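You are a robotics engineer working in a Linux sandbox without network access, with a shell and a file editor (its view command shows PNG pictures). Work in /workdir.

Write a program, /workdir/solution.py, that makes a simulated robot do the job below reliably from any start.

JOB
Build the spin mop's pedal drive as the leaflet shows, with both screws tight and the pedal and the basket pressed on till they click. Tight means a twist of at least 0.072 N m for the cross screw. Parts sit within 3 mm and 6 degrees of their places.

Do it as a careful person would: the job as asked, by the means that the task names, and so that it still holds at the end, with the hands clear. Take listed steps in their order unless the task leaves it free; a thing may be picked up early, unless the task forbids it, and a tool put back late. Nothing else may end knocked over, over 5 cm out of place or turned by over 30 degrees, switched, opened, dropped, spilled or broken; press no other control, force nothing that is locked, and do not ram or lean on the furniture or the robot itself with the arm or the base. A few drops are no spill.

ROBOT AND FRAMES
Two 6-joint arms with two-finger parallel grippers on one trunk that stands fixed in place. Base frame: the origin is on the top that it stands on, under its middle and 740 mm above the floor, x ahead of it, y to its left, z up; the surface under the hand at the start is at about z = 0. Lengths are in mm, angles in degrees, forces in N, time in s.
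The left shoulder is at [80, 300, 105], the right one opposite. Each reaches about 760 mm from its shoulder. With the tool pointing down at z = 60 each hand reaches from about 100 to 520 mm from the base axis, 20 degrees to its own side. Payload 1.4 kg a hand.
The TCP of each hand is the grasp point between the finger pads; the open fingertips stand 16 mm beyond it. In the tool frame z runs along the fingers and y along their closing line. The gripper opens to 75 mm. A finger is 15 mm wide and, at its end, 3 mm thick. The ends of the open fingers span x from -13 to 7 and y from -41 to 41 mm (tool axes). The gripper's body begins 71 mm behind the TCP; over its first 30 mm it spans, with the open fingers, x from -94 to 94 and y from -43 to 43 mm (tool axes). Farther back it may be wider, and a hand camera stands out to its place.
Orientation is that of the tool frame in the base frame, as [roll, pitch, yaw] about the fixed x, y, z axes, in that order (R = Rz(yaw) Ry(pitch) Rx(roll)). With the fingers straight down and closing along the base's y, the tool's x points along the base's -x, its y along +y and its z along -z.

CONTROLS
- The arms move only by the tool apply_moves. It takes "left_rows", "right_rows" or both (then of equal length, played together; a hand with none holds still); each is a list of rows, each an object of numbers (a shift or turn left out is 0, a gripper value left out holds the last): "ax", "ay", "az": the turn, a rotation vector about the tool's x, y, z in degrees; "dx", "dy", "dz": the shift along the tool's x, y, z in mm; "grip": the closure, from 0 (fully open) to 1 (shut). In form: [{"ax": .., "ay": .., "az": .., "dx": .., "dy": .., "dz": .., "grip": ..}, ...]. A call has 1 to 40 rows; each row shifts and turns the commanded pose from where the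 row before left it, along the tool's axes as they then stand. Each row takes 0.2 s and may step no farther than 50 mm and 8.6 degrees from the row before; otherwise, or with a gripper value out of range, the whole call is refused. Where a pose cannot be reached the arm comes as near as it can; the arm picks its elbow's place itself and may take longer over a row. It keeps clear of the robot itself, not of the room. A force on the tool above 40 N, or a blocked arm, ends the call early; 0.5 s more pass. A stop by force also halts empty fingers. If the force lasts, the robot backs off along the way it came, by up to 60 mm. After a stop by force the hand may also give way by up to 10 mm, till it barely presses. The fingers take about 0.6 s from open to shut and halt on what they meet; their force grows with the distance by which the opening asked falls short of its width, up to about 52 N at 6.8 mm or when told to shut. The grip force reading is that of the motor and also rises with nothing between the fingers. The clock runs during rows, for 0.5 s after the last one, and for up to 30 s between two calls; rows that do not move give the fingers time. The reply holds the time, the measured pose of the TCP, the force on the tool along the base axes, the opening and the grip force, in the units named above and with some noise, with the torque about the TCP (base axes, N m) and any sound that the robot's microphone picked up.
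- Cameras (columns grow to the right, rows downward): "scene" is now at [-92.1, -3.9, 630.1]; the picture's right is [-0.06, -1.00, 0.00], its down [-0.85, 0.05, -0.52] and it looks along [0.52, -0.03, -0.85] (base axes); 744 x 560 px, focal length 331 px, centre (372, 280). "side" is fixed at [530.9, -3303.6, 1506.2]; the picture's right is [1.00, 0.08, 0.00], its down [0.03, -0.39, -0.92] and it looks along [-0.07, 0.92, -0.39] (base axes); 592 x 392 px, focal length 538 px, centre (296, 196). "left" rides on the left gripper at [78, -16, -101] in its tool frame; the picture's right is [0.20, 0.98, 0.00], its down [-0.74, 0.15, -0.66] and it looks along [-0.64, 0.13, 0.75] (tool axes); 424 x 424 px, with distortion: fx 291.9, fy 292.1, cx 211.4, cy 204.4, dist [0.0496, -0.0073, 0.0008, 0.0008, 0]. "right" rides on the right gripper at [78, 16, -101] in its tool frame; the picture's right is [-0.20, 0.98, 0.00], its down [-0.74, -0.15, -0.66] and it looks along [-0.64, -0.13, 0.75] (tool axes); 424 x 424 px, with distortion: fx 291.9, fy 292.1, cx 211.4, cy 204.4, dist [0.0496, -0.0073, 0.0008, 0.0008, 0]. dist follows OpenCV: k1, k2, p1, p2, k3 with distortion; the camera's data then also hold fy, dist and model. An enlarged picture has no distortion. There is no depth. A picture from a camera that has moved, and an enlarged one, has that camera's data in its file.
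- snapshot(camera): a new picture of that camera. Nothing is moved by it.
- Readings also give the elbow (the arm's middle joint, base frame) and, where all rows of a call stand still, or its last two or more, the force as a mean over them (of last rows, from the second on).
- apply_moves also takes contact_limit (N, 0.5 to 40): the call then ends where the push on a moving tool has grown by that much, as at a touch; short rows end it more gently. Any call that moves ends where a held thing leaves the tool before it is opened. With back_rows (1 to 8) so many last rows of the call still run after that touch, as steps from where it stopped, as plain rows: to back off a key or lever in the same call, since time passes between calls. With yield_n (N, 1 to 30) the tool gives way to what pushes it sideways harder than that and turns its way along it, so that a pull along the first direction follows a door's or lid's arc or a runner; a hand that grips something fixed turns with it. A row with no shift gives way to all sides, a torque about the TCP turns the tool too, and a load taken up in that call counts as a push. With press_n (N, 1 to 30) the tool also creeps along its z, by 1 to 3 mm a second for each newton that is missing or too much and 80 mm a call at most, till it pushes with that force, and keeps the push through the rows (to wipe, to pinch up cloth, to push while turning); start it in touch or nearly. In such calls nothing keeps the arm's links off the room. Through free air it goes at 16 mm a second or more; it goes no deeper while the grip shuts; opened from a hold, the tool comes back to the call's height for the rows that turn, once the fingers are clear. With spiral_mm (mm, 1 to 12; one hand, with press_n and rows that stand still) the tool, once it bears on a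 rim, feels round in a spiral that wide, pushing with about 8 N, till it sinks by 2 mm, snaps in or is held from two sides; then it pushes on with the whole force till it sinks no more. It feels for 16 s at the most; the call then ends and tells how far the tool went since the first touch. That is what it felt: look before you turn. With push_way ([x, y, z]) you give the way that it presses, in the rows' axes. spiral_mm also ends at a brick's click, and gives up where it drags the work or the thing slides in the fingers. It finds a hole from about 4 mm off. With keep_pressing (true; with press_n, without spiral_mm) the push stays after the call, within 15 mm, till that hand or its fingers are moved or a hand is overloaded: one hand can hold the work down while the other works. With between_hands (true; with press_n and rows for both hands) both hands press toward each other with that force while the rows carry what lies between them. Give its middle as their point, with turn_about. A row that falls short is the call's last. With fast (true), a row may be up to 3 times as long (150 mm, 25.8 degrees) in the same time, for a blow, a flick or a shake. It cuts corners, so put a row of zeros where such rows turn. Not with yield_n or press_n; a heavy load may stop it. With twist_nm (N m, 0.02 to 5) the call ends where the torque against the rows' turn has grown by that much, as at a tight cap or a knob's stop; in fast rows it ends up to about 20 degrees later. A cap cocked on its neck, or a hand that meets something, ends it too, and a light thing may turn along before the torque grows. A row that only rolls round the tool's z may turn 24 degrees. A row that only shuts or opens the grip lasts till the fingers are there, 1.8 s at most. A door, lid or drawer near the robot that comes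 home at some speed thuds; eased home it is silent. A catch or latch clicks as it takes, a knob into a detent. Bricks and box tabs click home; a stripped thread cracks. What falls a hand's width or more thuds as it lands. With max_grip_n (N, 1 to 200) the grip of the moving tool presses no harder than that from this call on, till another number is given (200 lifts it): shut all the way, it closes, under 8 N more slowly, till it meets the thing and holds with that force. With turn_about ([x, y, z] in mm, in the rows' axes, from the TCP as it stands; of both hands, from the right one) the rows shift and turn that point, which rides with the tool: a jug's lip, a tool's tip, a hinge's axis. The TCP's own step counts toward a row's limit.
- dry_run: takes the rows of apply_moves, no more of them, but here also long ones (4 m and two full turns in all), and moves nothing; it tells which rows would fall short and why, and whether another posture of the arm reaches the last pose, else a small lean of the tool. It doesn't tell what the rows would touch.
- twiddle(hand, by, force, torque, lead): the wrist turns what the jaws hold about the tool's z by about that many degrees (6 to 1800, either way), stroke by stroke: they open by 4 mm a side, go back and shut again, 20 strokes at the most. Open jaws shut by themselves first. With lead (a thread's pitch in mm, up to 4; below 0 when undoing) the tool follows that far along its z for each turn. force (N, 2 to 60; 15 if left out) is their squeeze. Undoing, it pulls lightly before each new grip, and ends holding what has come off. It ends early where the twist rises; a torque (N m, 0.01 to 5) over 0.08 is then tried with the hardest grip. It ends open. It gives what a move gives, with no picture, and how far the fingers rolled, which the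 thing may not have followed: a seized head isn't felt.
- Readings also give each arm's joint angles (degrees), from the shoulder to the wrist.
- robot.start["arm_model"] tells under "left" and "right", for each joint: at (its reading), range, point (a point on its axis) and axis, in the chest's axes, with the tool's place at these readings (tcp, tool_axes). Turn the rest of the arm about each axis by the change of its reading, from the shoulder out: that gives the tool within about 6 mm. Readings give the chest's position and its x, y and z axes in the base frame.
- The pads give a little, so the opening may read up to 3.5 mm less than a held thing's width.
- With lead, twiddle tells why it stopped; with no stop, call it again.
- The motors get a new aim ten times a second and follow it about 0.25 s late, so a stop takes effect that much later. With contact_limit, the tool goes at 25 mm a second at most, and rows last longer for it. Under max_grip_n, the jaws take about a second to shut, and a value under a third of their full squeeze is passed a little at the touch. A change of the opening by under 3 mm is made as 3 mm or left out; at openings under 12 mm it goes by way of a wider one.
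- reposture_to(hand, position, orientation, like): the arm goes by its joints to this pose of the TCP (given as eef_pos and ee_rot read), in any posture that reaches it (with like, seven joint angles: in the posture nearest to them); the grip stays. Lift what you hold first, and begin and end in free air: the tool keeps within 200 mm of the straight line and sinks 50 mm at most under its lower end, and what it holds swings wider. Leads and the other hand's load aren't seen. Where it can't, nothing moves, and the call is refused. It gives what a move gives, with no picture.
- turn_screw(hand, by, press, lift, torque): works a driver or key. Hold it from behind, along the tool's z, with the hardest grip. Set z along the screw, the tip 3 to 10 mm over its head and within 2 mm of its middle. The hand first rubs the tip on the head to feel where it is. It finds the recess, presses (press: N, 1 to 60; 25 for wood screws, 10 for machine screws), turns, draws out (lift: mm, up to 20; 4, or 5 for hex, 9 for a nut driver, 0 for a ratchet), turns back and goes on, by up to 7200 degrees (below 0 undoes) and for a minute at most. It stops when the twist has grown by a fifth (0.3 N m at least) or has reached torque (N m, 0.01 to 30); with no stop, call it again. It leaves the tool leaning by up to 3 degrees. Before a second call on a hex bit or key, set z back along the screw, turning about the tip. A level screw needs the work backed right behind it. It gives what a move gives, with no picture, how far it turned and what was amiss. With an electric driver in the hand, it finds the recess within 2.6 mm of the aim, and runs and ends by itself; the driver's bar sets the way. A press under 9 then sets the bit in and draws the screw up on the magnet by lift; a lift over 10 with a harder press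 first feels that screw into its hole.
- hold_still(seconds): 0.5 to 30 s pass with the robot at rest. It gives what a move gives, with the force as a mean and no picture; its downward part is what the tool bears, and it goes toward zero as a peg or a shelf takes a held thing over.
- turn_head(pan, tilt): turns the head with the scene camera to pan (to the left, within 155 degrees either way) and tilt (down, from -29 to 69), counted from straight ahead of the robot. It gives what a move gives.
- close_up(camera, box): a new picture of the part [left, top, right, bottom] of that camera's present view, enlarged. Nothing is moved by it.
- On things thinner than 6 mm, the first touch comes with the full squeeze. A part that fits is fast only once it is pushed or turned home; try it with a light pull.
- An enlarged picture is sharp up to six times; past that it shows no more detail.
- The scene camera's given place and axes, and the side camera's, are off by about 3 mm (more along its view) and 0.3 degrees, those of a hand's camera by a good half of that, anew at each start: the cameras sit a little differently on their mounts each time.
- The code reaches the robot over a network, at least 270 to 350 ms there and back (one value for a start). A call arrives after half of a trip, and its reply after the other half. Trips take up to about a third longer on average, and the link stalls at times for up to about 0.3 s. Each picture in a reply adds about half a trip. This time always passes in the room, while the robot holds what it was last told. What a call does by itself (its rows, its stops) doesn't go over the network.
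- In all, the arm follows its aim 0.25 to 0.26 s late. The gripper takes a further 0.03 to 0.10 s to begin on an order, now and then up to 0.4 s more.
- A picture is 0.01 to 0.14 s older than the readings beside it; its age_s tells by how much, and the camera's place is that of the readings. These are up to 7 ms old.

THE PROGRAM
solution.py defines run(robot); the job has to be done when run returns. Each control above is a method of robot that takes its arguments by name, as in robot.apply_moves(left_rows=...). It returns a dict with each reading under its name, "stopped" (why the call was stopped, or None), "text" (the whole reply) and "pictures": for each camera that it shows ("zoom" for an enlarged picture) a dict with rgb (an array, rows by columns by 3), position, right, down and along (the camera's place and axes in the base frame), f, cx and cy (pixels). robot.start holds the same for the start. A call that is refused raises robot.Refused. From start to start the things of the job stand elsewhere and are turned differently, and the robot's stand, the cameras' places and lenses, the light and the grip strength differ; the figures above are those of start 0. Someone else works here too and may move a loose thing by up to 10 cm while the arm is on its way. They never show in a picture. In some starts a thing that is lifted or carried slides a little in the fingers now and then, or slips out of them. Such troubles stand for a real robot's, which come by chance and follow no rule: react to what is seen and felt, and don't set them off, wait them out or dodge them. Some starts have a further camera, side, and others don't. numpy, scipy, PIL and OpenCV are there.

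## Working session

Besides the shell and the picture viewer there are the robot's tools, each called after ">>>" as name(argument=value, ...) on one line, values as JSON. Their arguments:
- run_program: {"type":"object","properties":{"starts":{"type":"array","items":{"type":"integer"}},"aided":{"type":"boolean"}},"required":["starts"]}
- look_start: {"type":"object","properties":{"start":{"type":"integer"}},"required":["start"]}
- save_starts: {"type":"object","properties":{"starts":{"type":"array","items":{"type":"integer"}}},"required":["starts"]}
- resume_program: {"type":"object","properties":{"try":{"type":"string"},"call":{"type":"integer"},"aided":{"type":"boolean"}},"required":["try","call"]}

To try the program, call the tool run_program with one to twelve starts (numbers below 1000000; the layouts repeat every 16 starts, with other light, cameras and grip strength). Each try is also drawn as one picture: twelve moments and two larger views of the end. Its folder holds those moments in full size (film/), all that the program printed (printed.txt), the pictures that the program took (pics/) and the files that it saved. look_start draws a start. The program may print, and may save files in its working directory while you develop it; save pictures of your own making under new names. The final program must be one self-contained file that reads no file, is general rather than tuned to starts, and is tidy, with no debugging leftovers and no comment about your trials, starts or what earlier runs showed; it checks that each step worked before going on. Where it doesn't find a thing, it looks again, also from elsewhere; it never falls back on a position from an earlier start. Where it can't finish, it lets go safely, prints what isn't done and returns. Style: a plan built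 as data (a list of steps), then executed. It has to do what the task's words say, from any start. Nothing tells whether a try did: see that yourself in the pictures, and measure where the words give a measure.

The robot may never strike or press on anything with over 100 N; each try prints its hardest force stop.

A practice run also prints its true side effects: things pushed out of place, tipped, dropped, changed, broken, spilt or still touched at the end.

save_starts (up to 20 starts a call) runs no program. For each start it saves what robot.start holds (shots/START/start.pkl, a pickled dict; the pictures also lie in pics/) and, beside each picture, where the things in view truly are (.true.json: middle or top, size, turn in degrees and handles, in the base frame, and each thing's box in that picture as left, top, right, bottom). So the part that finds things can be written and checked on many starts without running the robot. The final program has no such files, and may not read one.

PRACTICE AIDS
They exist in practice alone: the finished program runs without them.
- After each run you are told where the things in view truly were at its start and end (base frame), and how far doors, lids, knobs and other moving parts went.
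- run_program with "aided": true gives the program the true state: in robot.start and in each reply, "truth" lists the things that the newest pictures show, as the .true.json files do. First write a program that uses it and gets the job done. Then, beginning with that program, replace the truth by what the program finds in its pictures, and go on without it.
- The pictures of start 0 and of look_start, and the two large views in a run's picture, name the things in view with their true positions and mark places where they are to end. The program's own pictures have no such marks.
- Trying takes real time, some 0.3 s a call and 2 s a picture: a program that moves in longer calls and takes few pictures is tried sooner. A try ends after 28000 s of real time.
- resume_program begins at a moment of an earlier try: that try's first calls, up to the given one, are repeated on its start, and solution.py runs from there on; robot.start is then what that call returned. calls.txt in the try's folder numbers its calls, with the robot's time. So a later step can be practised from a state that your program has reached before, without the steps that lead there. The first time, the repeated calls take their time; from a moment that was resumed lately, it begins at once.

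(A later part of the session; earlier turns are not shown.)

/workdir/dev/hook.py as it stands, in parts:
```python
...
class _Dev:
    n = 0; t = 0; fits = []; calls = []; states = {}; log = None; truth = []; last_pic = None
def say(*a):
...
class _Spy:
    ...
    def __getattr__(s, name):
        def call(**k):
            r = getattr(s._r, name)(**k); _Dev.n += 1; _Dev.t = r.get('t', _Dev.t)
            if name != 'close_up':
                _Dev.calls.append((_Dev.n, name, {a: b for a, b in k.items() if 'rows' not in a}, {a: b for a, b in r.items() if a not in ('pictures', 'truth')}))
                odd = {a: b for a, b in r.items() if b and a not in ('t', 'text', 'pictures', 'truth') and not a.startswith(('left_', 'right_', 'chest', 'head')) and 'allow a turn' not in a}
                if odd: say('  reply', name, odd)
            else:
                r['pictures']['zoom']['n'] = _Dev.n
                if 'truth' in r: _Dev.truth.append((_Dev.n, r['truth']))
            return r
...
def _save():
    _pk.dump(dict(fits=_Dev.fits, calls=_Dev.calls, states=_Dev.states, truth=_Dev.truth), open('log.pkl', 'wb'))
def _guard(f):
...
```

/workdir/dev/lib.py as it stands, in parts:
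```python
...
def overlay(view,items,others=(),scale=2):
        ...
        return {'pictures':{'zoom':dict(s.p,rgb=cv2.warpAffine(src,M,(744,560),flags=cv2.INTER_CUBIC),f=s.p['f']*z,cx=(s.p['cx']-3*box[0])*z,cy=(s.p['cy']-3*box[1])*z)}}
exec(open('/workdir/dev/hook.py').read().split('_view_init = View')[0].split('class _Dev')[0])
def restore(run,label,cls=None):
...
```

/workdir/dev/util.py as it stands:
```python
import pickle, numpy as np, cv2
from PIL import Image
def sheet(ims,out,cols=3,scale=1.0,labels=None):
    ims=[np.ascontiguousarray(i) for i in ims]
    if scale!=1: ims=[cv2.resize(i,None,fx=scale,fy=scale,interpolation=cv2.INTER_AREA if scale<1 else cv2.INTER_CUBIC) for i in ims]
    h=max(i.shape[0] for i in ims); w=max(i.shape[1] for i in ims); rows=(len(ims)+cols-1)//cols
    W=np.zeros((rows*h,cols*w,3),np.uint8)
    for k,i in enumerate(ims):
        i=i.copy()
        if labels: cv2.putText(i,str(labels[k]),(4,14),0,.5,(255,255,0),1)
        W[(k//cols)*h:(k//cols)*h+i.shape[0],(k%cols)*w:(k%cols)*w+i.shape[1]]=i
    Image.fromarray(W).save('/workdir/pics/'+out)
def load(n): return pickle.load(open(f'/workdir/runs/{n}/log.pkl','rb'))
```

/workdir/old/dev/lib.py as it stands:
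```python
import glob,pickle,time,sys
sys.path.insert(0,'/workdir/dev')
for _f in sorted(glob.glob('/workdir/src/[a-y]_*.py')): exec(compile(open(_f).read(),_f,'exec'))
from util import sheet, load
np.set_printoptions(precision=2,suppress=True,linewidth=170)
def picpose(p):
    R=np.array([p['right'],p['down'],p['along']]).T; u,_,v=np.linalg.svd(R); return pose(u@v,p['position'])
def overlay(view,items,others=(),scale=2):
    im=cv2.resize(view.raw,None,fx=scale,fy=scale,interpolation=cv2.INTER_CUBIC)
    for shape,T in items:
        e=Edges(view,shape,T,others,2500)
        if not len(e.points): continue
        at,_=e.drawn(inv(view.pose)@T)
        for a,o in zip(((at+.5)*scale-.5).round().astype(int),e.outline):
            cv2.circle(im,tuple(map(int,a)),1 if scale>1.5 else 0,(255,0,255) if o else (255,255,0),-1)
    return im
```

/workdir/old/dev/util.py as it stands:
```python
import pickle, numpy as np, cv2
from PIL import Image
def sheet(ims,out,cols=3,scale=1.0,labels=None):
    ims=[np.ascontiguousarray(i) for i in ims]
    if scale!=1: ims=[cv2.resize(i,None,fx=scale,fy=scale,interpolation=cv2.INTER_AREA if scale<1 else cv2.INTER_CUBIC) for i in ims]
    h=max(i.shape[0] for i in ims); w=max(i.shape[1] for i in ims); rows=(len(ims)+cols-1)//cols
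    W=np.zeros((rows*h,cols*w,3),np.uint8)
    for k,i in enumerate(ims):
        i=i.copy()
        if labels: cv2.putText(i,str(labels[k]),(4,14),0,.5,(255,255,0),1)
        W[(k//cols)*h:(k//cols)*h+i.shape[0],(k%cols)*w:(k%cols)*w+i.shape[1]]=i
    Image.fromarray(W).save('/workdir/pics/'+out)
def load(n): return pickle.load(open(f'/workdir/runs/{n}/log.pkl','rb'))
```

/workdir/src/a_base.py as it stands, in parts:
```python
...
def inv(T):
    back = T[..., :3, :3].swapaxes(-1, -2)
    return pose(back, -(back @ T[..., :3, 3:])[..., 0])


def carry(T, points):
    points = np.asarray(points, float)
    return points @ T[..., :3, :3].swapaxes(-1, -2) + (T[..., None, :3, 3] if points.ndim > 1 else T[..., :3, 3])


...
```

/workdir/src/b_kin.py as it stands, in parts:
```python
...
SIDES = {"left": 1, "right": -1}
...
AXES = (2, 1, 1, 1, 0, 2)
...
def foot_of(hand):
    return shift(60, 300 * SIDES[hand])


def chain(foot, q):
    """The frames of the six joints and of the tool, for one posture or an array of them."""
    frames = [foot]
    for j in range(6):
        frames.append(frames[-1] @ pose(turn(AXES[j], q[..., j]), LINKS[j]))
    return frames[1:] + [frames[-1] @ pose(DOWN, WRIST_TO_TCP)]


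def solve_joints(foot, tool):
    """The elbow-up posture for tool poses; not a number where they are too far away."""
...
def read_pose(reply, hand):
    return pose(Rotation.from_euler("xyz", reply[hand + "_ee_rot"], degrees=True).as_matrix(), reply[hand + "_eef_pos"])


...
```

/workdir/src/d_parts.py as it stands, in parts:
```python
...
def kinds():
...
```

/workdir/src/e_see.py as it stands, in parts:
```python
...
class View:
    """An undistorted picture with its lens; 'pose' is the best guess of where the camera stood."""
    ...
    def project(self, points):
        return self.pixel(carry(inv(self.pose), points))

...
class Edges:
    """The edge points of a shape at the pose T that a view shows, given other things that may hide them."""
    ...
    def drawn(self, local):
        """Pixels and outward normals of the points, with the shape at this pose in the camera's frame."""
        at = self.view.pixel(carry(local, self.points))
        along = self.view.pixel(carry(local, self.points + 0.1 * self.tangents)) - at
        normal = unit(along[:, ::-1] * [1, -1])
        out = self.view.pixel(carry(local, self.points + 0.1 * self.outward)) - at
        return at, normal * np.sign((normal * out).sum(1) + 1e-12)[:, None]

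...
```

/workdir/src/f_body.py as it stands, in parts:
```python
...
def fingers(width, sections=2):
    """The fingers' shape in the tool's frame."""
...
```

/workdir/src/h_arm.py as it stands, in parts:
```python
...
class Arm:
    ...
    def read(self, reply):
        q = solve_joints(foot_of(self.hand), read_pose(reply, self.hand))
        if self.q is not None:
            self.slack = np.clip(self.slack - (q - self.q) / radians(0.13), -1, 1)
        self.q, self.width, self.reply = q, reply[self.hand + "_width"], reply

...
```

View /workdir/runs/013_start16/film.png

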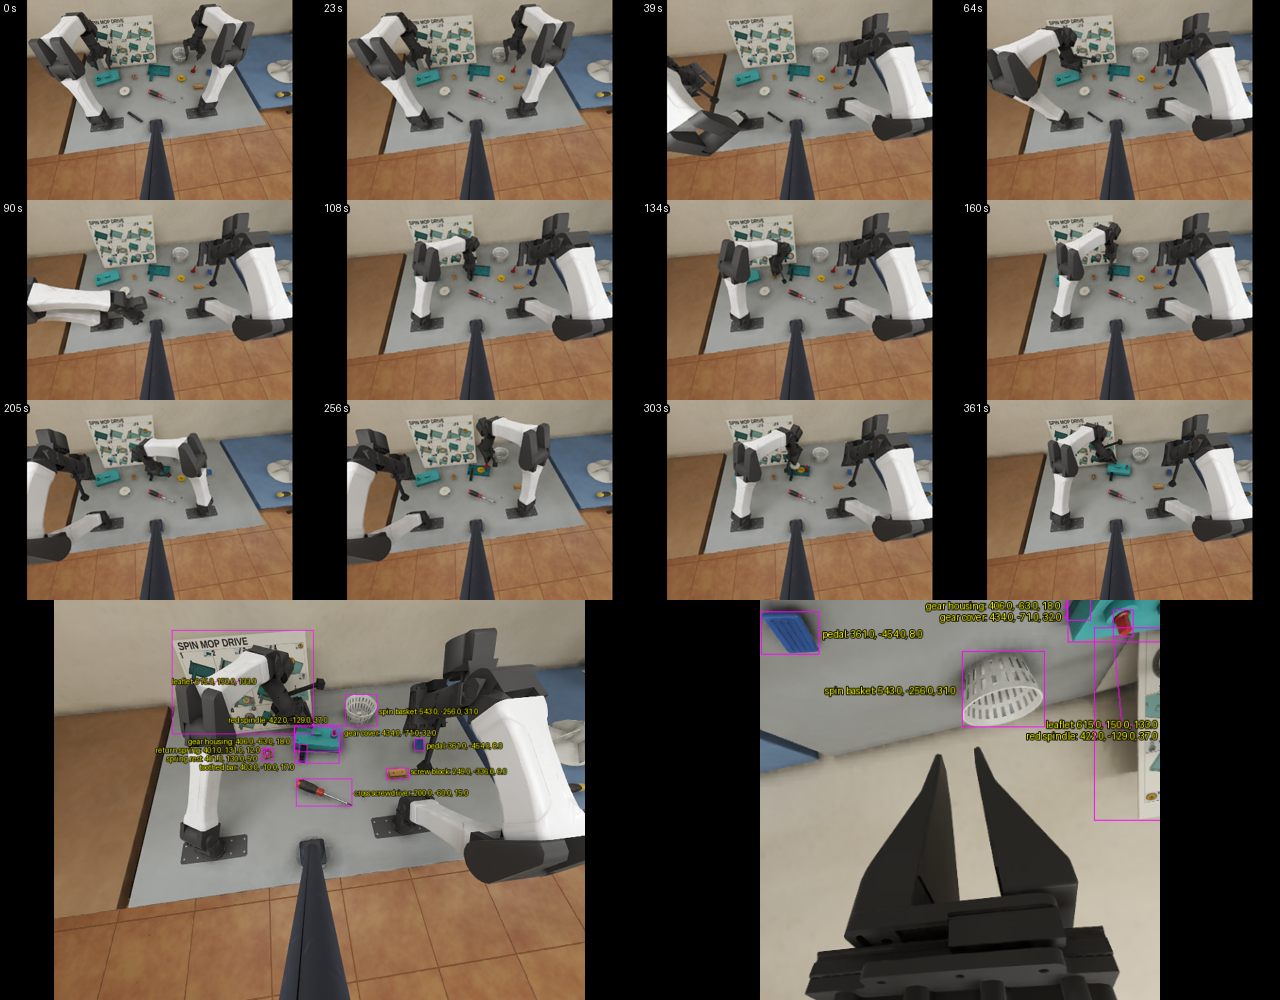

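```bash
cd /workdir/dev && cat > v.py <<'E'
"""v.py run n1 n2 ... : pictures with the last fit drawn (prefix r = raw)"""
from lib import *
from PIL import Image
K=kinds()
def raw(run,n): return np.array(Image.open(f'/workdir/runs/{run}/pics/{n:03d}_zoom.png').convert('RGB'))
def view_of(run,F):
    return View(dict(rgb=raw(run,F['n']),f=F['f'],cx=F['centre'][0]+.5,cy=F['centre'][1]+.5),F['pose'],F['white'],F['covers'],F['cam'])
def others_of(F):
    return [(K[n.rstrip(' 12')].shape,T) for n,T in F['others'] if norm(T[:3,3]-F['found'][:3,3])<200]+([(fingers(F['hand'][0]),F['hand'][1])] if F['hand'] else [])
if __name__=='__main__':
    run=sys.argv[1]; L=load(run); ims=[]; args=sys.argv[2:]
    for a in args:
        n=int(a.lstrip('r')); Fs={F['name']:F for F in L['fits'] if F['n']==n}
        if a[0]=='r' or not Fs: im=raw(run,n)
        else:
            for k,F in enumerate(Fs.values()):
                v=view_of(run,F)
                if k: v.raw=im
                im=overlay(v,[(K[F['name'].rstrip(' 12')].shape,F['found'])],others_of(F),1)
        ims.append(im if im.shape[1]<500 else cv2.resize(im,(563,424),interpolation=cv2.INTER_AREA)[:,70:494])
    sheet(ims,'a.png',min(3,len(ims)) if len(ims)!=4 else 2,1,args)
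E
python v.py 013_start16 r87 r88 93 97 100 r100
```

```text
Traceback (most recent call last):
  File "/workdir/dev/v.py", line 14, in <module>
    if a[0]=='r' or not Fs: im=raw(run,n)
                               ~~~^^^^^^^
  File "/workdir/dev/v.py", line 5, in raw
    def raw(run,n): return np.array(Image.open(f'/workdir/runs/{run}/pics/{n:03d}_zoom.png').convert('RGB'))
                                    ~~~~~~~~~~^^^^^^^^^^^^^^^^^^^^^^^^^^^^^^^^^^^^^^^^^^^^^^
FileNotFoundError: [Errno 2] No such file or directory: '/workdir/runs/013_start16/pics/087_zoom.png'
```

View /workdir/pics/a.png

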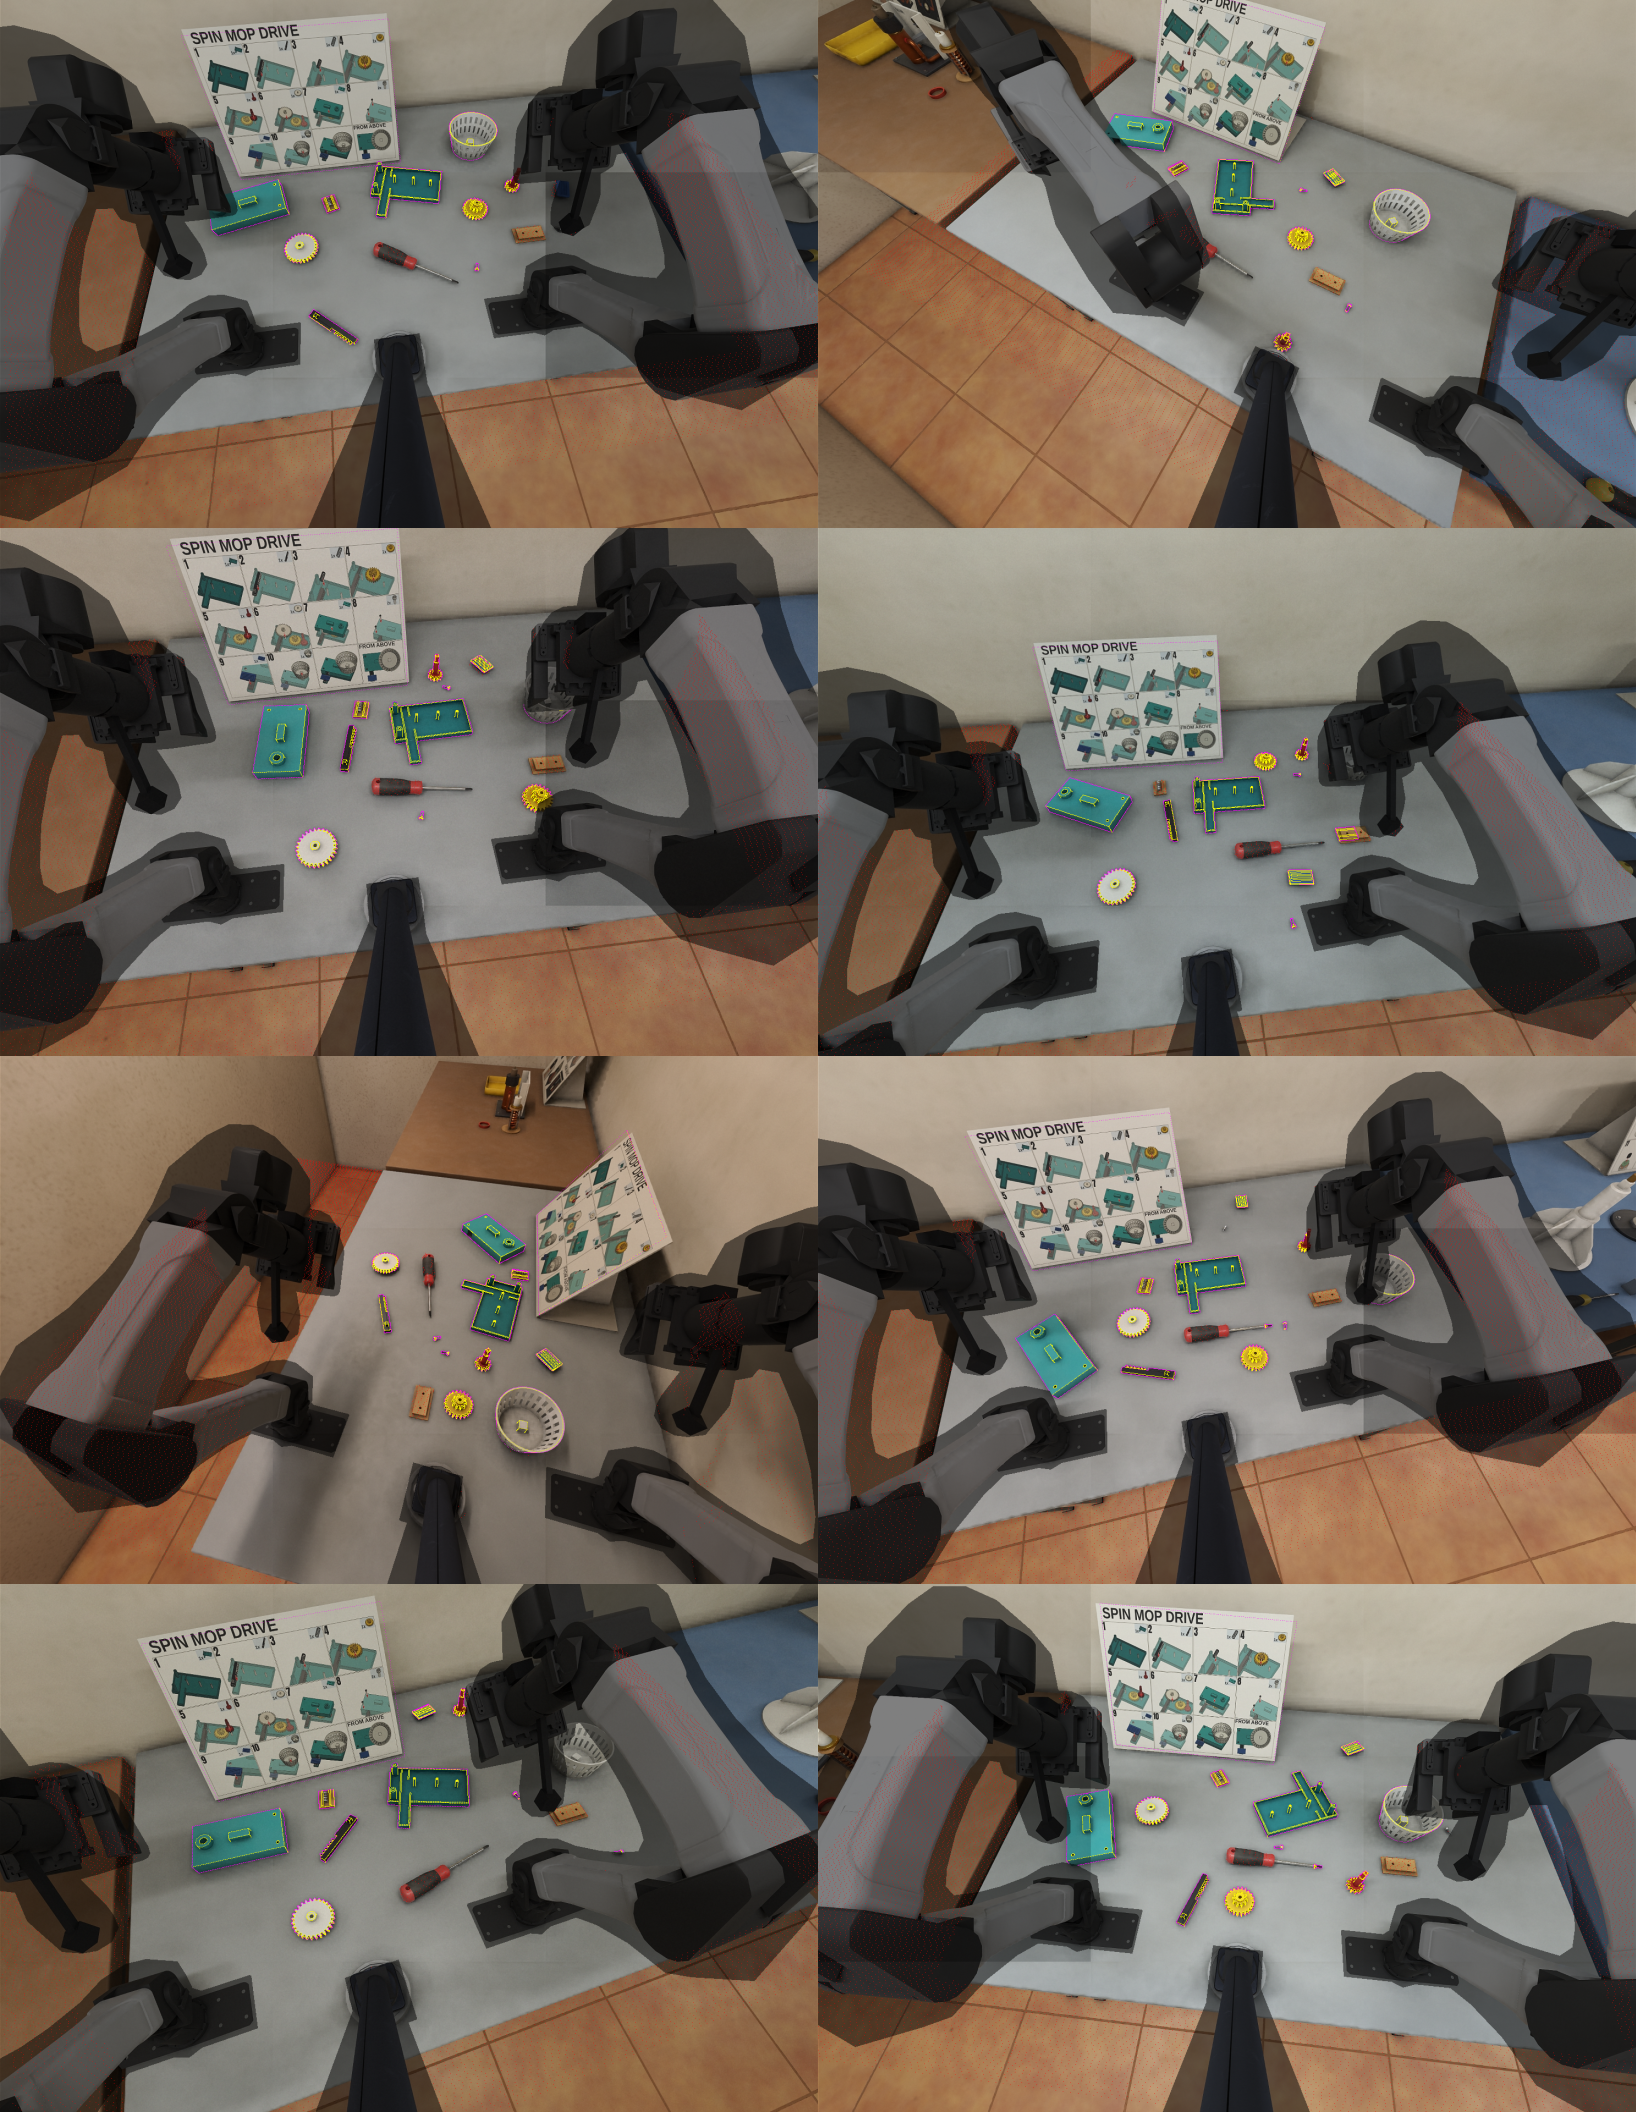

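```bash
cd /workdir && ls runs/013_start16/pics | grep png | tr '\n' ' '; du -sh runs; df -h /workdir | tail -1; python3 - <<'E'
def sub(f,a,b,n=1):
    s=open(f).read(); assert a in s,(f,a); open(f,'w').write(s.replace(a,b) if n==0 else s.replace(a,b,n))
sub('dev/hook.py',"r['pictures']['zoom']['n'] = _Dev.n\n","r['pictures']['zoom']['n'] = _Dev.n; _Dev.pics[_Dev.n] = cv2.imencode('.jpg', r['pictures']['zoom']['rgb'], [cv2.IMWRITE_JPEG_QUALITY, 93, cv2.IMWRITE_JPEG_SAMPLING_FACTOR, cv2.IMWRITE_JPEG_SAMPLING_FACTOR_444])[1]\n")
sub('dev/hook.py',"last_pic = None","pics = {}")
sub('dev/hook.py',"truth=_Dev.truth)","truth=_Dev.truth, pics=_Dev.pics)")
sub('dev/v.py',"def raw(run,n): return np.array(","import functools\nload=functools.cache(load)\ndef raw(run,n): return cv2.imdecode(load(run)['pics'][n],1) if 'pics' in load(run) else np.array(")
E
```

```text
000_left.png 000_right.png 000_scene.png 000_side.png 001_zoom.png 002_zoom.png 003_zoom.png 004_zoom.png 005_zoom.png 006_zoom.png 008_zoom.png 009_zoom.png 010_zoom.png 011_zoom.png 013_zoom.png 014_zoom.png 015_zoom.png 016_zoom.png 017_zoom.png 019_zoom.png 020_zoom.png 021_zoom.png 022_zoom.png 023_zoom.png 024_zoom.png 025_zoom.png 032_zoom.png 033_zoom.png 034_zoom.png 035_zoom.png 036_zoom.png 037_zoom.png 038_zoom.png 040_zoom.png 041_zoom.png 042_zoom.png 046_zoom.png 047_zoom.png 048_zoom.png 049_zoom.png 050_zoom.png 052_zoom.png 057_zoom.png 058_zoom.png 061_zoom.png 062_zoom.png 064_zoom.png 065_zoom.png 069_zoom.png 070_zoom.png 072_zoom.png 075_zoom.png 089_zoom.png 092_zoom.png 093_zoom.png 095_zoom.png 104_zoom.png 106_zoom.png 110_zoom.png 111_zoom.png 113_zoom.png 115_zoom.png 116_zoom.png 119_zoom.png 120_zoom.png 156_zoom.png 159_zoom.png 160_zoom.png 162_zoom.png 174_zoom.png 175_zoom.png 180_zoom.png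 181_zoom.png 184_zoom.png 185_zoom.png 188_zoom.png 189_zoom.png 191_zoom.png 192_zoom.png 195_zoom.png 196_zoom.png 198_zoom.png 200_zoom.png 208_zoom.png 210_zoom.png 211_zoom.png 213_zoom.png 217_zoom.png 218_zoom.png 223_zoom.png 224_zoom.png 226_zoom.png 228_zoom.png 241_zoom.png 244_zoom.png 245_zoom.png 247_zoom.png 254_zoom.png 255_zoom.png 260_zoom.png 261_zoom.png 264_zoom.png 266_zoom.png 275_zoom.png 277_zoom.png 278_zoom.png 280_zoom.png 287_zoom.png 289_zoom.png 293_zoom.png 294_zoom.png 296_zoom.png 298_zoom.png 309_zoom.png 311_zoom.png 312_zoom.png 314_zoom.png 333_zoom.png 334_zoom.png 339_zoom.png 340_zoom.png 1008M	runs
/dev/vda        252G  2.5G   79G   4% /
```

```bash
cd /workdir/dev && python3 - <<'E'
s=open('v.py').read()
s=s.replace("pics/{n:03d}_zoom.png'","pics/{mapped(run,n)}'").replace("def view_of","""def mapped(run,n):
    cs=[int(l.split()[0]) for l in open(f'/workdir/runs/{run}/calls.txt') if 'close_up' in l]
    return sorted(f.split('/')[-1] for f in glob.glob(f'/workdir/runs/{run}/pics/*zoom.png'))[cs.index(n)]
def view_of""")
open('v.py','w').write(s)
E
python v.py 013_start16 r87 r88 93 97 100 r100
```

```text
(no output)
```

View /workdir/pics/a.png

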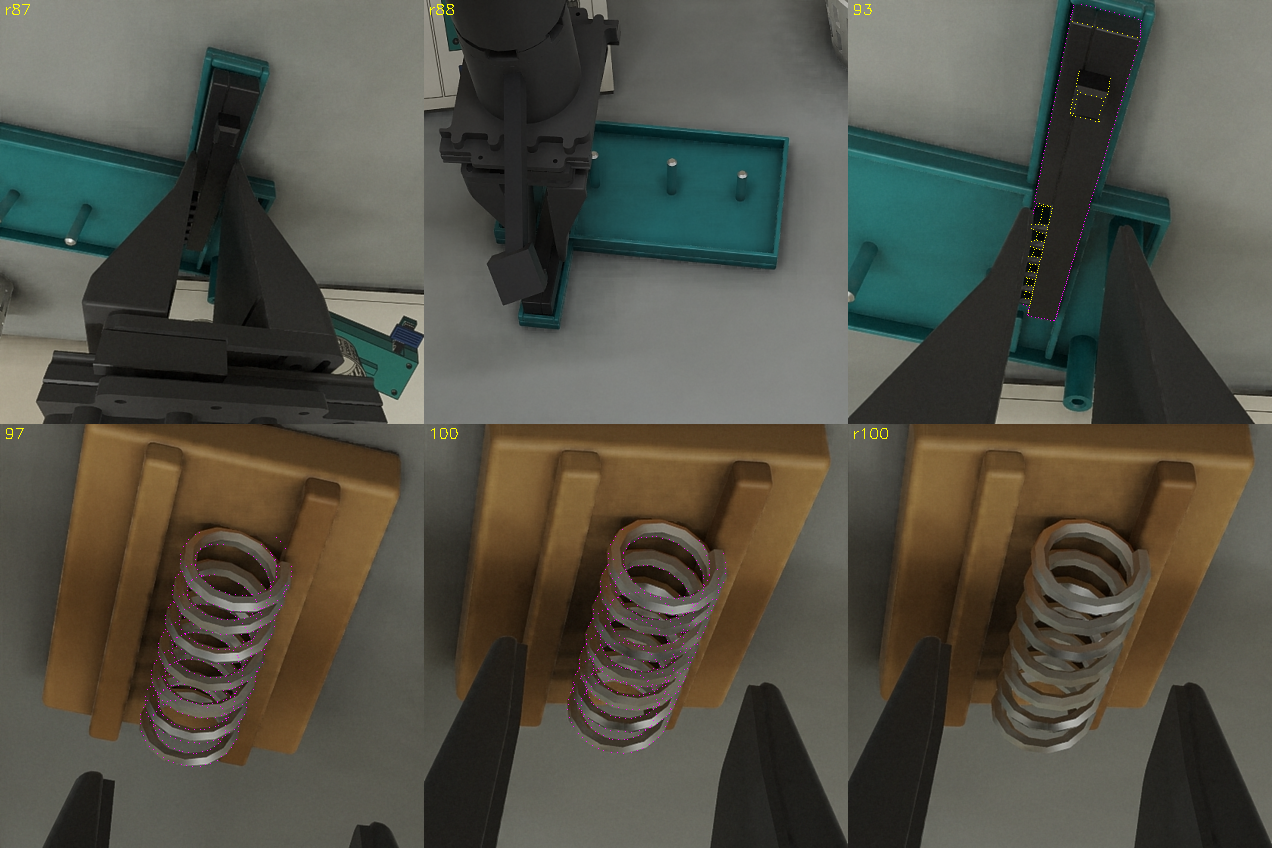

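```bash
cd /workdir/dev && python v.py 013_start16 r158 r161 r164 r167 r192 r258 && python -c "
from PIL import Image
im=Image.open('/workdir/pics/a.png'); print(im.size)"
```

```text
(1272, 848)
```

View /workdir/pics/a.png

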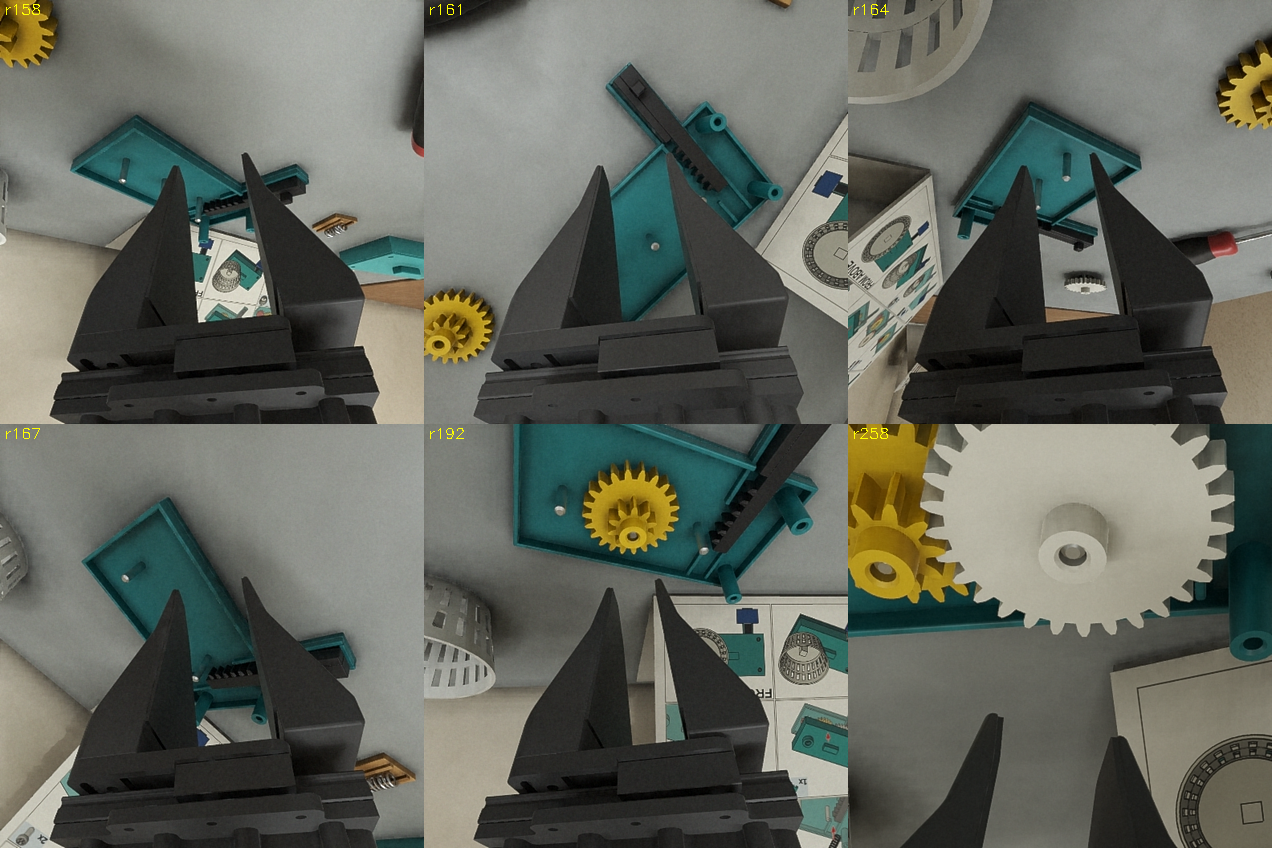

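```bash
cd /workdir/dev && cat > t8.py <<'E'
from v import *
ims=[]
for run,n in (('013_start16',79),('013_start16',92),('013_start16',167),('012_start19',85),('013_start16',161),('012_start19',80)):
    L=load(run); F=[F for F in L['fits'] if F['n']==n and F['name']=='housing'][-1]; v=view_of(run,F)
    c=v.project(carry(F['found'],[-50,-92,8])); r=26*v.f/norm(carry(inv(v.pose)@F['found'],[-50,-92,8])); z=212/r
    M=np.float32([[z,0,212-z*c[0]],[0,z,212-z*c[1]]]); im=cv2.warpAffine(v.raw,M,(424,424),flags=cv2.INTER_CUBIC); im=cv2.convertScaleAbs(im,alpha=1.6)
    e=Edges(v,K['housing'].shape,F['found'],(),2500); at,_=e.drawn(inv(v.pose)@F['found'])
    for a in (at-c)*z+212: cv2.circle(im,tuple(map(int,a)),1,(255,0,255),-1)
    ims.append(im)
sheet(ims,'a.png',3)
E
python t8.py
```

```text
(no output)
```

View /workdir/pics/a.png

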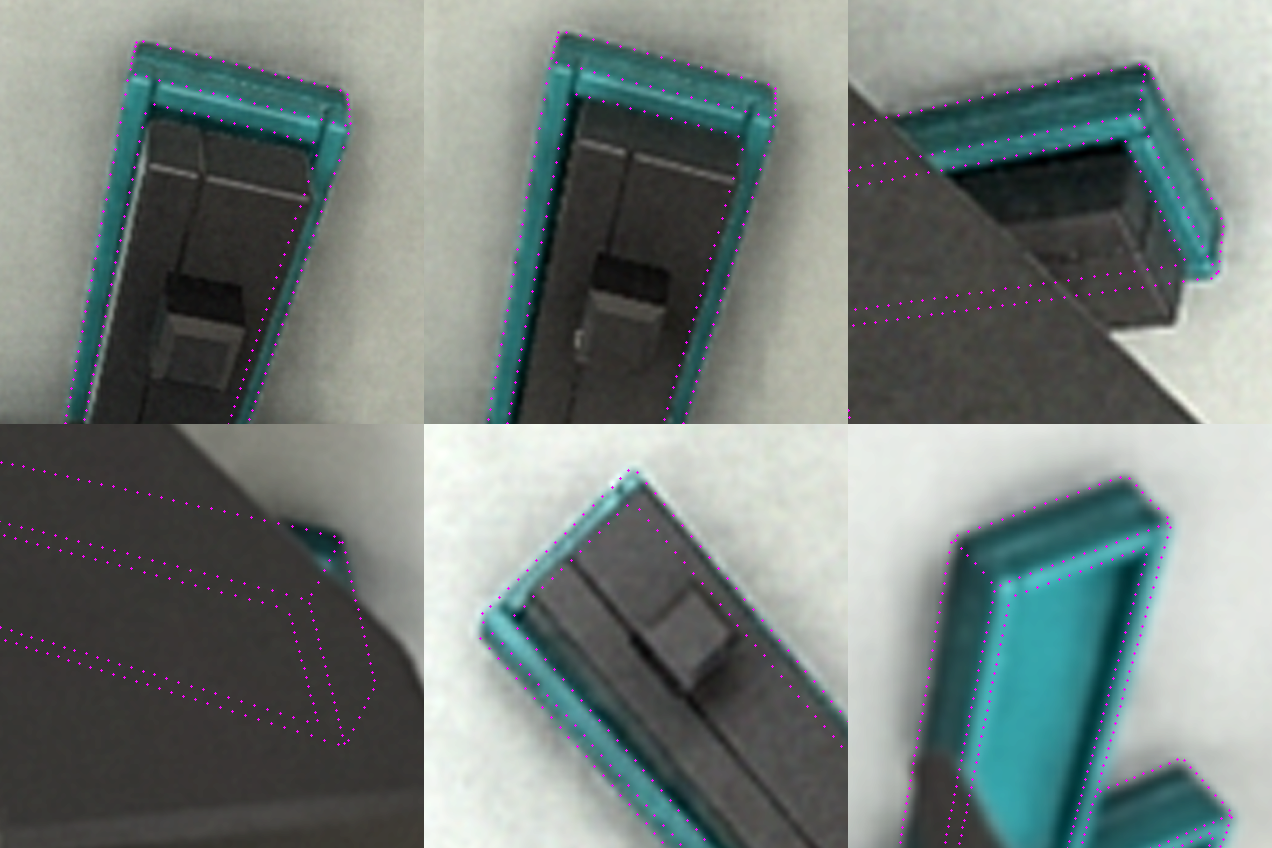

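```bash
cd /workdir/dev && cat > c.py <<'E'
"""c.py run first last : aims and readings"""
from lib import *
L=load(sys.argv[1]); a,b=map(int,sys.argv[2:4]); prev={}
for n,name,k,r in L['calls']:
    if 'aim' not in k:
        if a<=n<=b: print(n,name,k,r.get('stopped'))
        continue
    h=k['hand']; p=prev.get(h); prev[h]=k
    if a<=n<=b and p: print(n,k['rows'],'daim',degrees(k['aim']-p['aim']).round(1),'dq',degrees(k['q']-p['q']).round(1),'lag',degrees(k['q']-k['aim']).round(1),'dp',(k['tool'][:3,3]-p['tool'][:3,3]).round(1),'F',np.array(r[h+'_contact_force']).round(0),'w',r[h+'_width'])
E
python c.py 013_start16 244 252 | sed 's/  */ /g'; python c.py 013_start16 278 295| sed 's/  */ /g'; python c.py 013_start16 182 187| sed 's/  */ /g'
```

```text
244 3 daim [-0.2 -1.8 7. -6.3 0.2 0.2] dq [-0.5 -0.9 7.4 -6. 0.4 0.2] lag [ 0.2 1.3 -0.4 0.6 -0.2 -0.5] dp [ -4. 0.1 -27. ] F [ 9. -7. 2.] w 14.8
246 1 daim [ 0.3 -0.3 -0.4 -0.2 0. -0.4] dq [ 0.1 -0.2 0.2 -0.5 -0. -0. ] lag [ 0. 1.3 0.2 0.3 -0.2 -0.1] dp [ 0.8 -1. 1. ] F [-1. 0. -3.] w 14.8
247 1 daim [ 0.1 -0.2 0.2 0.7 0.1 -0. ] dq [ 0.1 -0. -0.2 0.5 -0.1 -0. ] lag [-0. 1.4 -0.2 0.2 -0.3 -0.1] dp [-1.2 0.8 1.1] F [ 2. -2. -0.] w 14.8
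248 1 daim [ 0.1 0.9 -0.2 -0.6 0. -0. ] dq [ 0. 0. 0.2 -0.5 0.1 0. ] lag [-0. 0.5 0.1 0.3 -0.3 -0. ] dp [ 1.1 -0.8 -0.6] F [-2. 3. -3.] w 14.8
249 1 daim [ 0. -1. 0.2 0.6 0.1 0. ] dq [-0. -0.1 -0.1 0.5 -0. 0. ] lag [-0.1 1.5 -0.1 0.2 -0.4 -0. ] dp [-1.2 1. 0.7] F [ 1. -1. -2.] w 14.8
250 1 daim [-0. 0.9 -0.1 -0.6 0. 0. ] dq [ 0. 0.1 -0. -0.3 0. -0. ] lag [-0. 0.6 -0. 0.6 -0.4 -0.1] dp [ 1. -0.9 -0.1] F [-3. 3. -2.] w 14.8
251 1 daim [ 0.3 -0.4 1.6 -1. -0.5 0.1] dq [ 0.1 0. -0.1 -0.4 -0.1 0.1] lag [-0.1 1.1 -1.7 1.2 0.1 -0. ] dp [ 1.6 -1.1 0.7] F [ 3. -4. 2.] w 14.8
278 1 daim [-0.3 0.6 -1.7 1.9 0. 0.4] dq [-0.1 -0.2 -1.1 1.5 -0.1 0. ] lag [-0.2 1.5 -1.3 0.8 0.9 -0. ] dp [-1.7 1. 6.2] F [-2. 1. -2.] w 15.6
279 1 daim [-0.1 2.2 -1.1 -0.1 -0.1 0. ] dq [ 0.1 1.1 -0.8 -0.1 -0.2 -0. ] lag [-0. 0.4 -1.1 0.8 0.8 -0.1] dp [ 2.2 -1.9 -3.9] F [-6. 3. -2.] w 15.6
280 1 daim [ 0.1 -0.3 -0.8 1.4 -0. -0. ] dq [-0. -0. -0.1 0.4 0. -0. ] lag [-0.1 0.7 -0.3 -0.2 0.8 -0. ] dp [-1. 0.7 0.5] F [ 2. -1. -0.] w 15.6
281 1 daim [-0. -0. -0.1 0.1 -0. -0. ] dq [-0. 0.1 -0.3 0.2 -0. -0. ] lag [-0.1 0.8 -0.5 -0.1 0.8 -0. ] dp [-0. -0. 0.1] F [ 1. -0. -0.] w 15.6
282 1 daim [-0.1 -1.2 2.1 -2.4 0.5 0. ] dq [-0.1 -0.2 1.4 -1.4 0. -0.1] lag [-0.2 1.8 -1.2 0.9 0.4 -0.2] dp [ 0.9 -0.2 -5.2] F [11. -6. 2.] w 15.6
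283 1 daim [-0.4 -0.4 1.9 -1.5 -0.4 0.3] dq [-0.1 -0.4 2.3 -1.8 -0. 0.4] lag [ 0.1 1.8 -0.8 0.6 0.8 -0.1] dp [-0.2 -0.2 -6.8] F [10. -4. 1.] w 15.6
284 1 daim [ 0.5 -0.4 1.8 -1.5 -0. -0.7] dq [ 0.2 -0.3 1.2 -1.2 0. -0.3] lag [-0.2 1.9 -1.4 0.9 0.8 0.2] dp [ 0.3 -0.5 -2.6] F [ 8. -4. 1.] w 15.6
285 1 daim [ 0.2 -0.3 1.7 -1.4 -0.1 0.7] dq [ 0.1 -0.5 2.4 -2. -0.1 0.4] lag [-0.3 1.7 -0.6 0.3 0.8 -0.1] dp [ 0.1 0.3 -6. ] F [ 5. -3. 0.] w 15.6
286 1 daim [-0.2 -0.3 1.6 -1.4 0.1 -0.7] dq [-0.1 -0.4 1.5 -1.1 0. -0.2] lag [-0.2 1.5 -0.7 0.6 0.7 0.4] dp [-0.8 0.7 -3.2] F [ 5. -2. 1.] w 15.6
287 1 daim [-0.3 -0.2 1.5 -1.3 -0.1 0. ] dq [-0.2 -0.1 1.8 -1.6 -0. -0.2] lag [-0.1 1.6 -0.4 0.4 0.8 0.2] dp [-0.4 0.1 -7. ] F [-1. 0. -2.] w 15.6
288 1 daim [ 0. -0.2 1.4 -1.3 0. 0.7] dq [-0. -0.1 0.8 -1.1 0. 0.3] lag [-0.1 1.7 -1. 0.7 0.8 -0.2] dp [ 1.1 -0.7 -2.3] F [ 6. -3. 1.] w 15.6
289 1 daim [ 0.2 -0.1 1.3 -1.3 -0.1 -0.7] dq [ 0.2 0. 0.9 -0.9 -0. -0.3] lag [-0.1 1.8 -1.5 1.1 0.9 0.2] dp [-0.5 -0.1 -4.3] F [ 1. -2. 0.] w 15.6
290 1 daim [ 0.3 -0.1 1.3 -1.3 -0. 0.7] dq [ 0. -0.2 2.1 -1.9 -0. 0.3] lag [-0.3 1.7 -0.6 0.5 0.8 -0.1] dp [-0.6 0.6 -7.7] F [ 6. -3. 0.] w 15.6
291 1 daim [-0.1 -0.1 1.2 -1.2 -0. -0.7] dq [-0.1 -0.2 1. -1. -0. -0.4] lag [-0.3 1.6 -0.8 0.7 0.8 0.1] dp [-0.1 0. -2.7] F [ 6. -4. -0.] w 15.6
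292 1 daim [ 0.1 -0. 1.2 -1.2 0. 0.7] dq [ 0. -0.2 1.3 -1.3 -0. 0.4] lag [-0.4 1.5 -0.7 0.6 0.8 -0.2] dp [ 0.1 -0.1 -4.2] F [ 4. -3. 1.] w 15.6
293 1 daim [-0.1 0.2 1.1 -1.2 0. -0.7] dq [-0.1 -0.1 1.1 -1. 0.1 -0.3] lag [-0.3 1.2 -0.7 0.8 0.9 0.2] dp [-0.4 0.7 -3.9] F [ 4. -3. 0.] w 15.6
294 1 daim [-0. 1.4 1.1 -1.2 -0.1 0.6] dq [ 0.1 0.1 0.8 -1. -0.7 0.3] lag [-0.2 -0.1 -1.1 0.9 0.3 -0.2] dp [-0.3 -1.7 -2.7] F [ 6. -3. 6.] w 15.6
182 3 daim [-0. -1.3 6.5 -5.8 -0.2 -0.1] dq [ 0.2 -0.4 6.2 -5.8 -0.3 -0.1] lag [-0. 0.7 -0.3 0.4 0.4 0.4] dp [ -0.9 -0.5 -24.3] F [-1. -0. -1.] w 14.8
184 1 daim [-0.1 -0.2 -0.2 -0.2 -0.2 0.3] dq [-0.1 -0.2 0.1 -0.4 -0.2 0. ] lag [ 0. 0.7 -0. 0.2 0.4 0.1] dp [1.4 0.4 0.8] F [ 1. -0. -1.] w 14.8
185 1 daim [-0.4 0.7 1.4 -1.1 0.6 -0.1] dq [-0.2 0.1 0.7 -0.8 0. -0.2] lag [ 0.2 0.1 -0.8 0.5 -0.1 -0. ] dp [ 0.4 0.7 -3.4] F [2. 1. 0.] w 14.8
186 1 daim [-0.1 -0.1 1. -1. -0.1 0.2] dq [-0.1 -0.1 1. -0.8 0. 0.1] lag [ 0.3 0. -0.8 0.8 0. -0.1] dp [-0.5 -1. -3.5] F [0. 0. 1.] w 14.8
```

```bash
cd /workdir/dev && cat > t9.py <<'E'
from lib import *
L=load('011_start2')
for h in SIDES:
    q=np.array([solve_joints(foot_of(h),read_pose(e['read'],h)) for e in L if e['tag']=='tri']); c=np.array([e['cmd'][h] for e in L if e['tag']=='tri'])
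    for j in (1,2,3): print(h,j,degrees(np.diff(q[:,j]))[8:40].round(2).tolist())
# kp from forces
rows={h:[] for h in SIDES}
for n,name,k,r in load('013_start16')['calls']:
    if 'aim' in k:
        h=k['hand']; fr=chain(foot_of(h),k['q']); p=fr[-1][:3,3]; F=np.array(r[h+'_contact_force']); M=np.array(r[h+'_wrist_torque'])
        tau=[np.cross(f[:3,a],p-f[:3,3])@F/1000+f[:3,a]@M for f,a in zip(fr,AXES)]; rows[h].append(np.r_[k['q']-k['aim'],tau])
for h in SIDES:
    A=np.array(rows[h])
    for j in range(6):
        s,o=np.polyfit(A[:,j],A[:,6+j],1); print(h,j,'kp',round(s,1),'off',round(o,2),'res',round((A[:,6+j]-s*A[:,j]-o).std(),3),'tau range',np.percentile(A[:,6+j],[5,95]))
E
python t9.py
```

```text
left 1 [0.05, 0.03, 0.02, -0.07, 0.07, 0.03, -0.1, 0.07, 0.39, 0.07, 0.17, -0.05, 0.32, 0.34, 0.05, 0.13, -0.05, -0.08, 0.06, -0.06, 0.08, -0.13, 0.08, -0.24, 0.05, -0.17, -0.14, -0.23, -0.07, -0.34, -0.12, -0.46]
left 2 [-0.02, -0.06, -0.01, -0.04, -0.23, -0.04, 0.11, -0.06, -0.65, -0.1, -0.12, 0.12, -0.5, -0.55, -0.01, -0.1, 0.06, 0.08, -0.11, 0.34, 0.22, 0.14, -0.04, 0.43, -0.06, 0.2, 0.06, 0.16, 0.19, 0.24, 0.11, 0.54]
left 3 [-0.03, 0.03, -0.01, 0.01, -0.13, 0.01, -0.81, -0.01, 0.06, -0.17, 0.05, -0.67, 0.08, 0.01, -0.05, 0.07, -0.11, -0.1, 0.35, -0.28, 0.2, -0.12, 0.26, 0.01, 0.31, -0.03, 0.27, 0.18, 0.18, -0.0, 0.4, 0.11]
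right 1 [0.05, -0.08, -0.05, 0.0, 0.09, 0.08, 0.01, 0.03, 0.1, 0.12, -0.01, 0.29, 0.2, 0.21, 0.07, 0.39, -0.02, 0.1, -0.0, -0.11, -0.04, 0.04, -0.05, -0.21, -0.39, -0.0, -0.09, 0.01, -0.09, -0.6, -0.02, -0.15]
right 2 [0.05, 0.11, 0.1, 0.02, -0.13, -0.3, -0.26, -0.17, -0.19, -0.06, 0.09, -0.31, -0.46, -0.14, -0.07, -0.35, -0.08, 0.05, 0.33, 0.41, 0.08, -0.05, 0.07, 0.15, 0.36, -0.01, 0.0, 0.05, 0.0, 0.61, -0.02, 0.34]
right 3 [0.01, -0.14, -0.05, -0.02, -0.16, 0.02, -0.05, -0.46, 0.09, -0.06, -0.59, 0.02, -0.04, -0.17, 0.0, -0.04, -0.0, 0.05, 0.07, -0.2, 0.06, 0.41, -0.02, 0.06, 0.02, 0.51, -0.01, 0.44, -0.01, 0.19, 0.13, 0.11]
left 0 kp 25.8 off 0.22 res 0.495 tau range [-0.51  1.03]
left 1 kp 2.4 off 0.05 res 0.683 tau range [-0.97  1.12]
left 2 kp 63.4 off 0.31 res 1.073 tau range [-1.78  1.79]
left 3 kp -36.0 off 0.12 res 0.926 tau range [-1.49  1.46]
left 4 kp 4.1 off 0.03 res 0.15 tau range [-0.21  0.27]
left 5 kp 8.7 off 0.0 res 0.157 tau range [-0.24  0.3 ]
right 0 kp 27.2 off -0.05 res 0.301 tau range [-0.39  0.45]
right 1 kp 25.3 off 0.01 res 0.502 tau range [-0.58  1.1 ]
right 2 kp 65.7 off 0.38 res 0.924 tau range [-1.43  1.82]
right 3 kp 7.7 off 0.03 res 0.678 tau range [-1.    1.26]
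right 4 kp -1.3 off -0.01 res 0.116 tau range [-0.18  0.19]
right 5 kp 1.1 off 0.01 res 0.079 tau range [-0.11  0.12]
```

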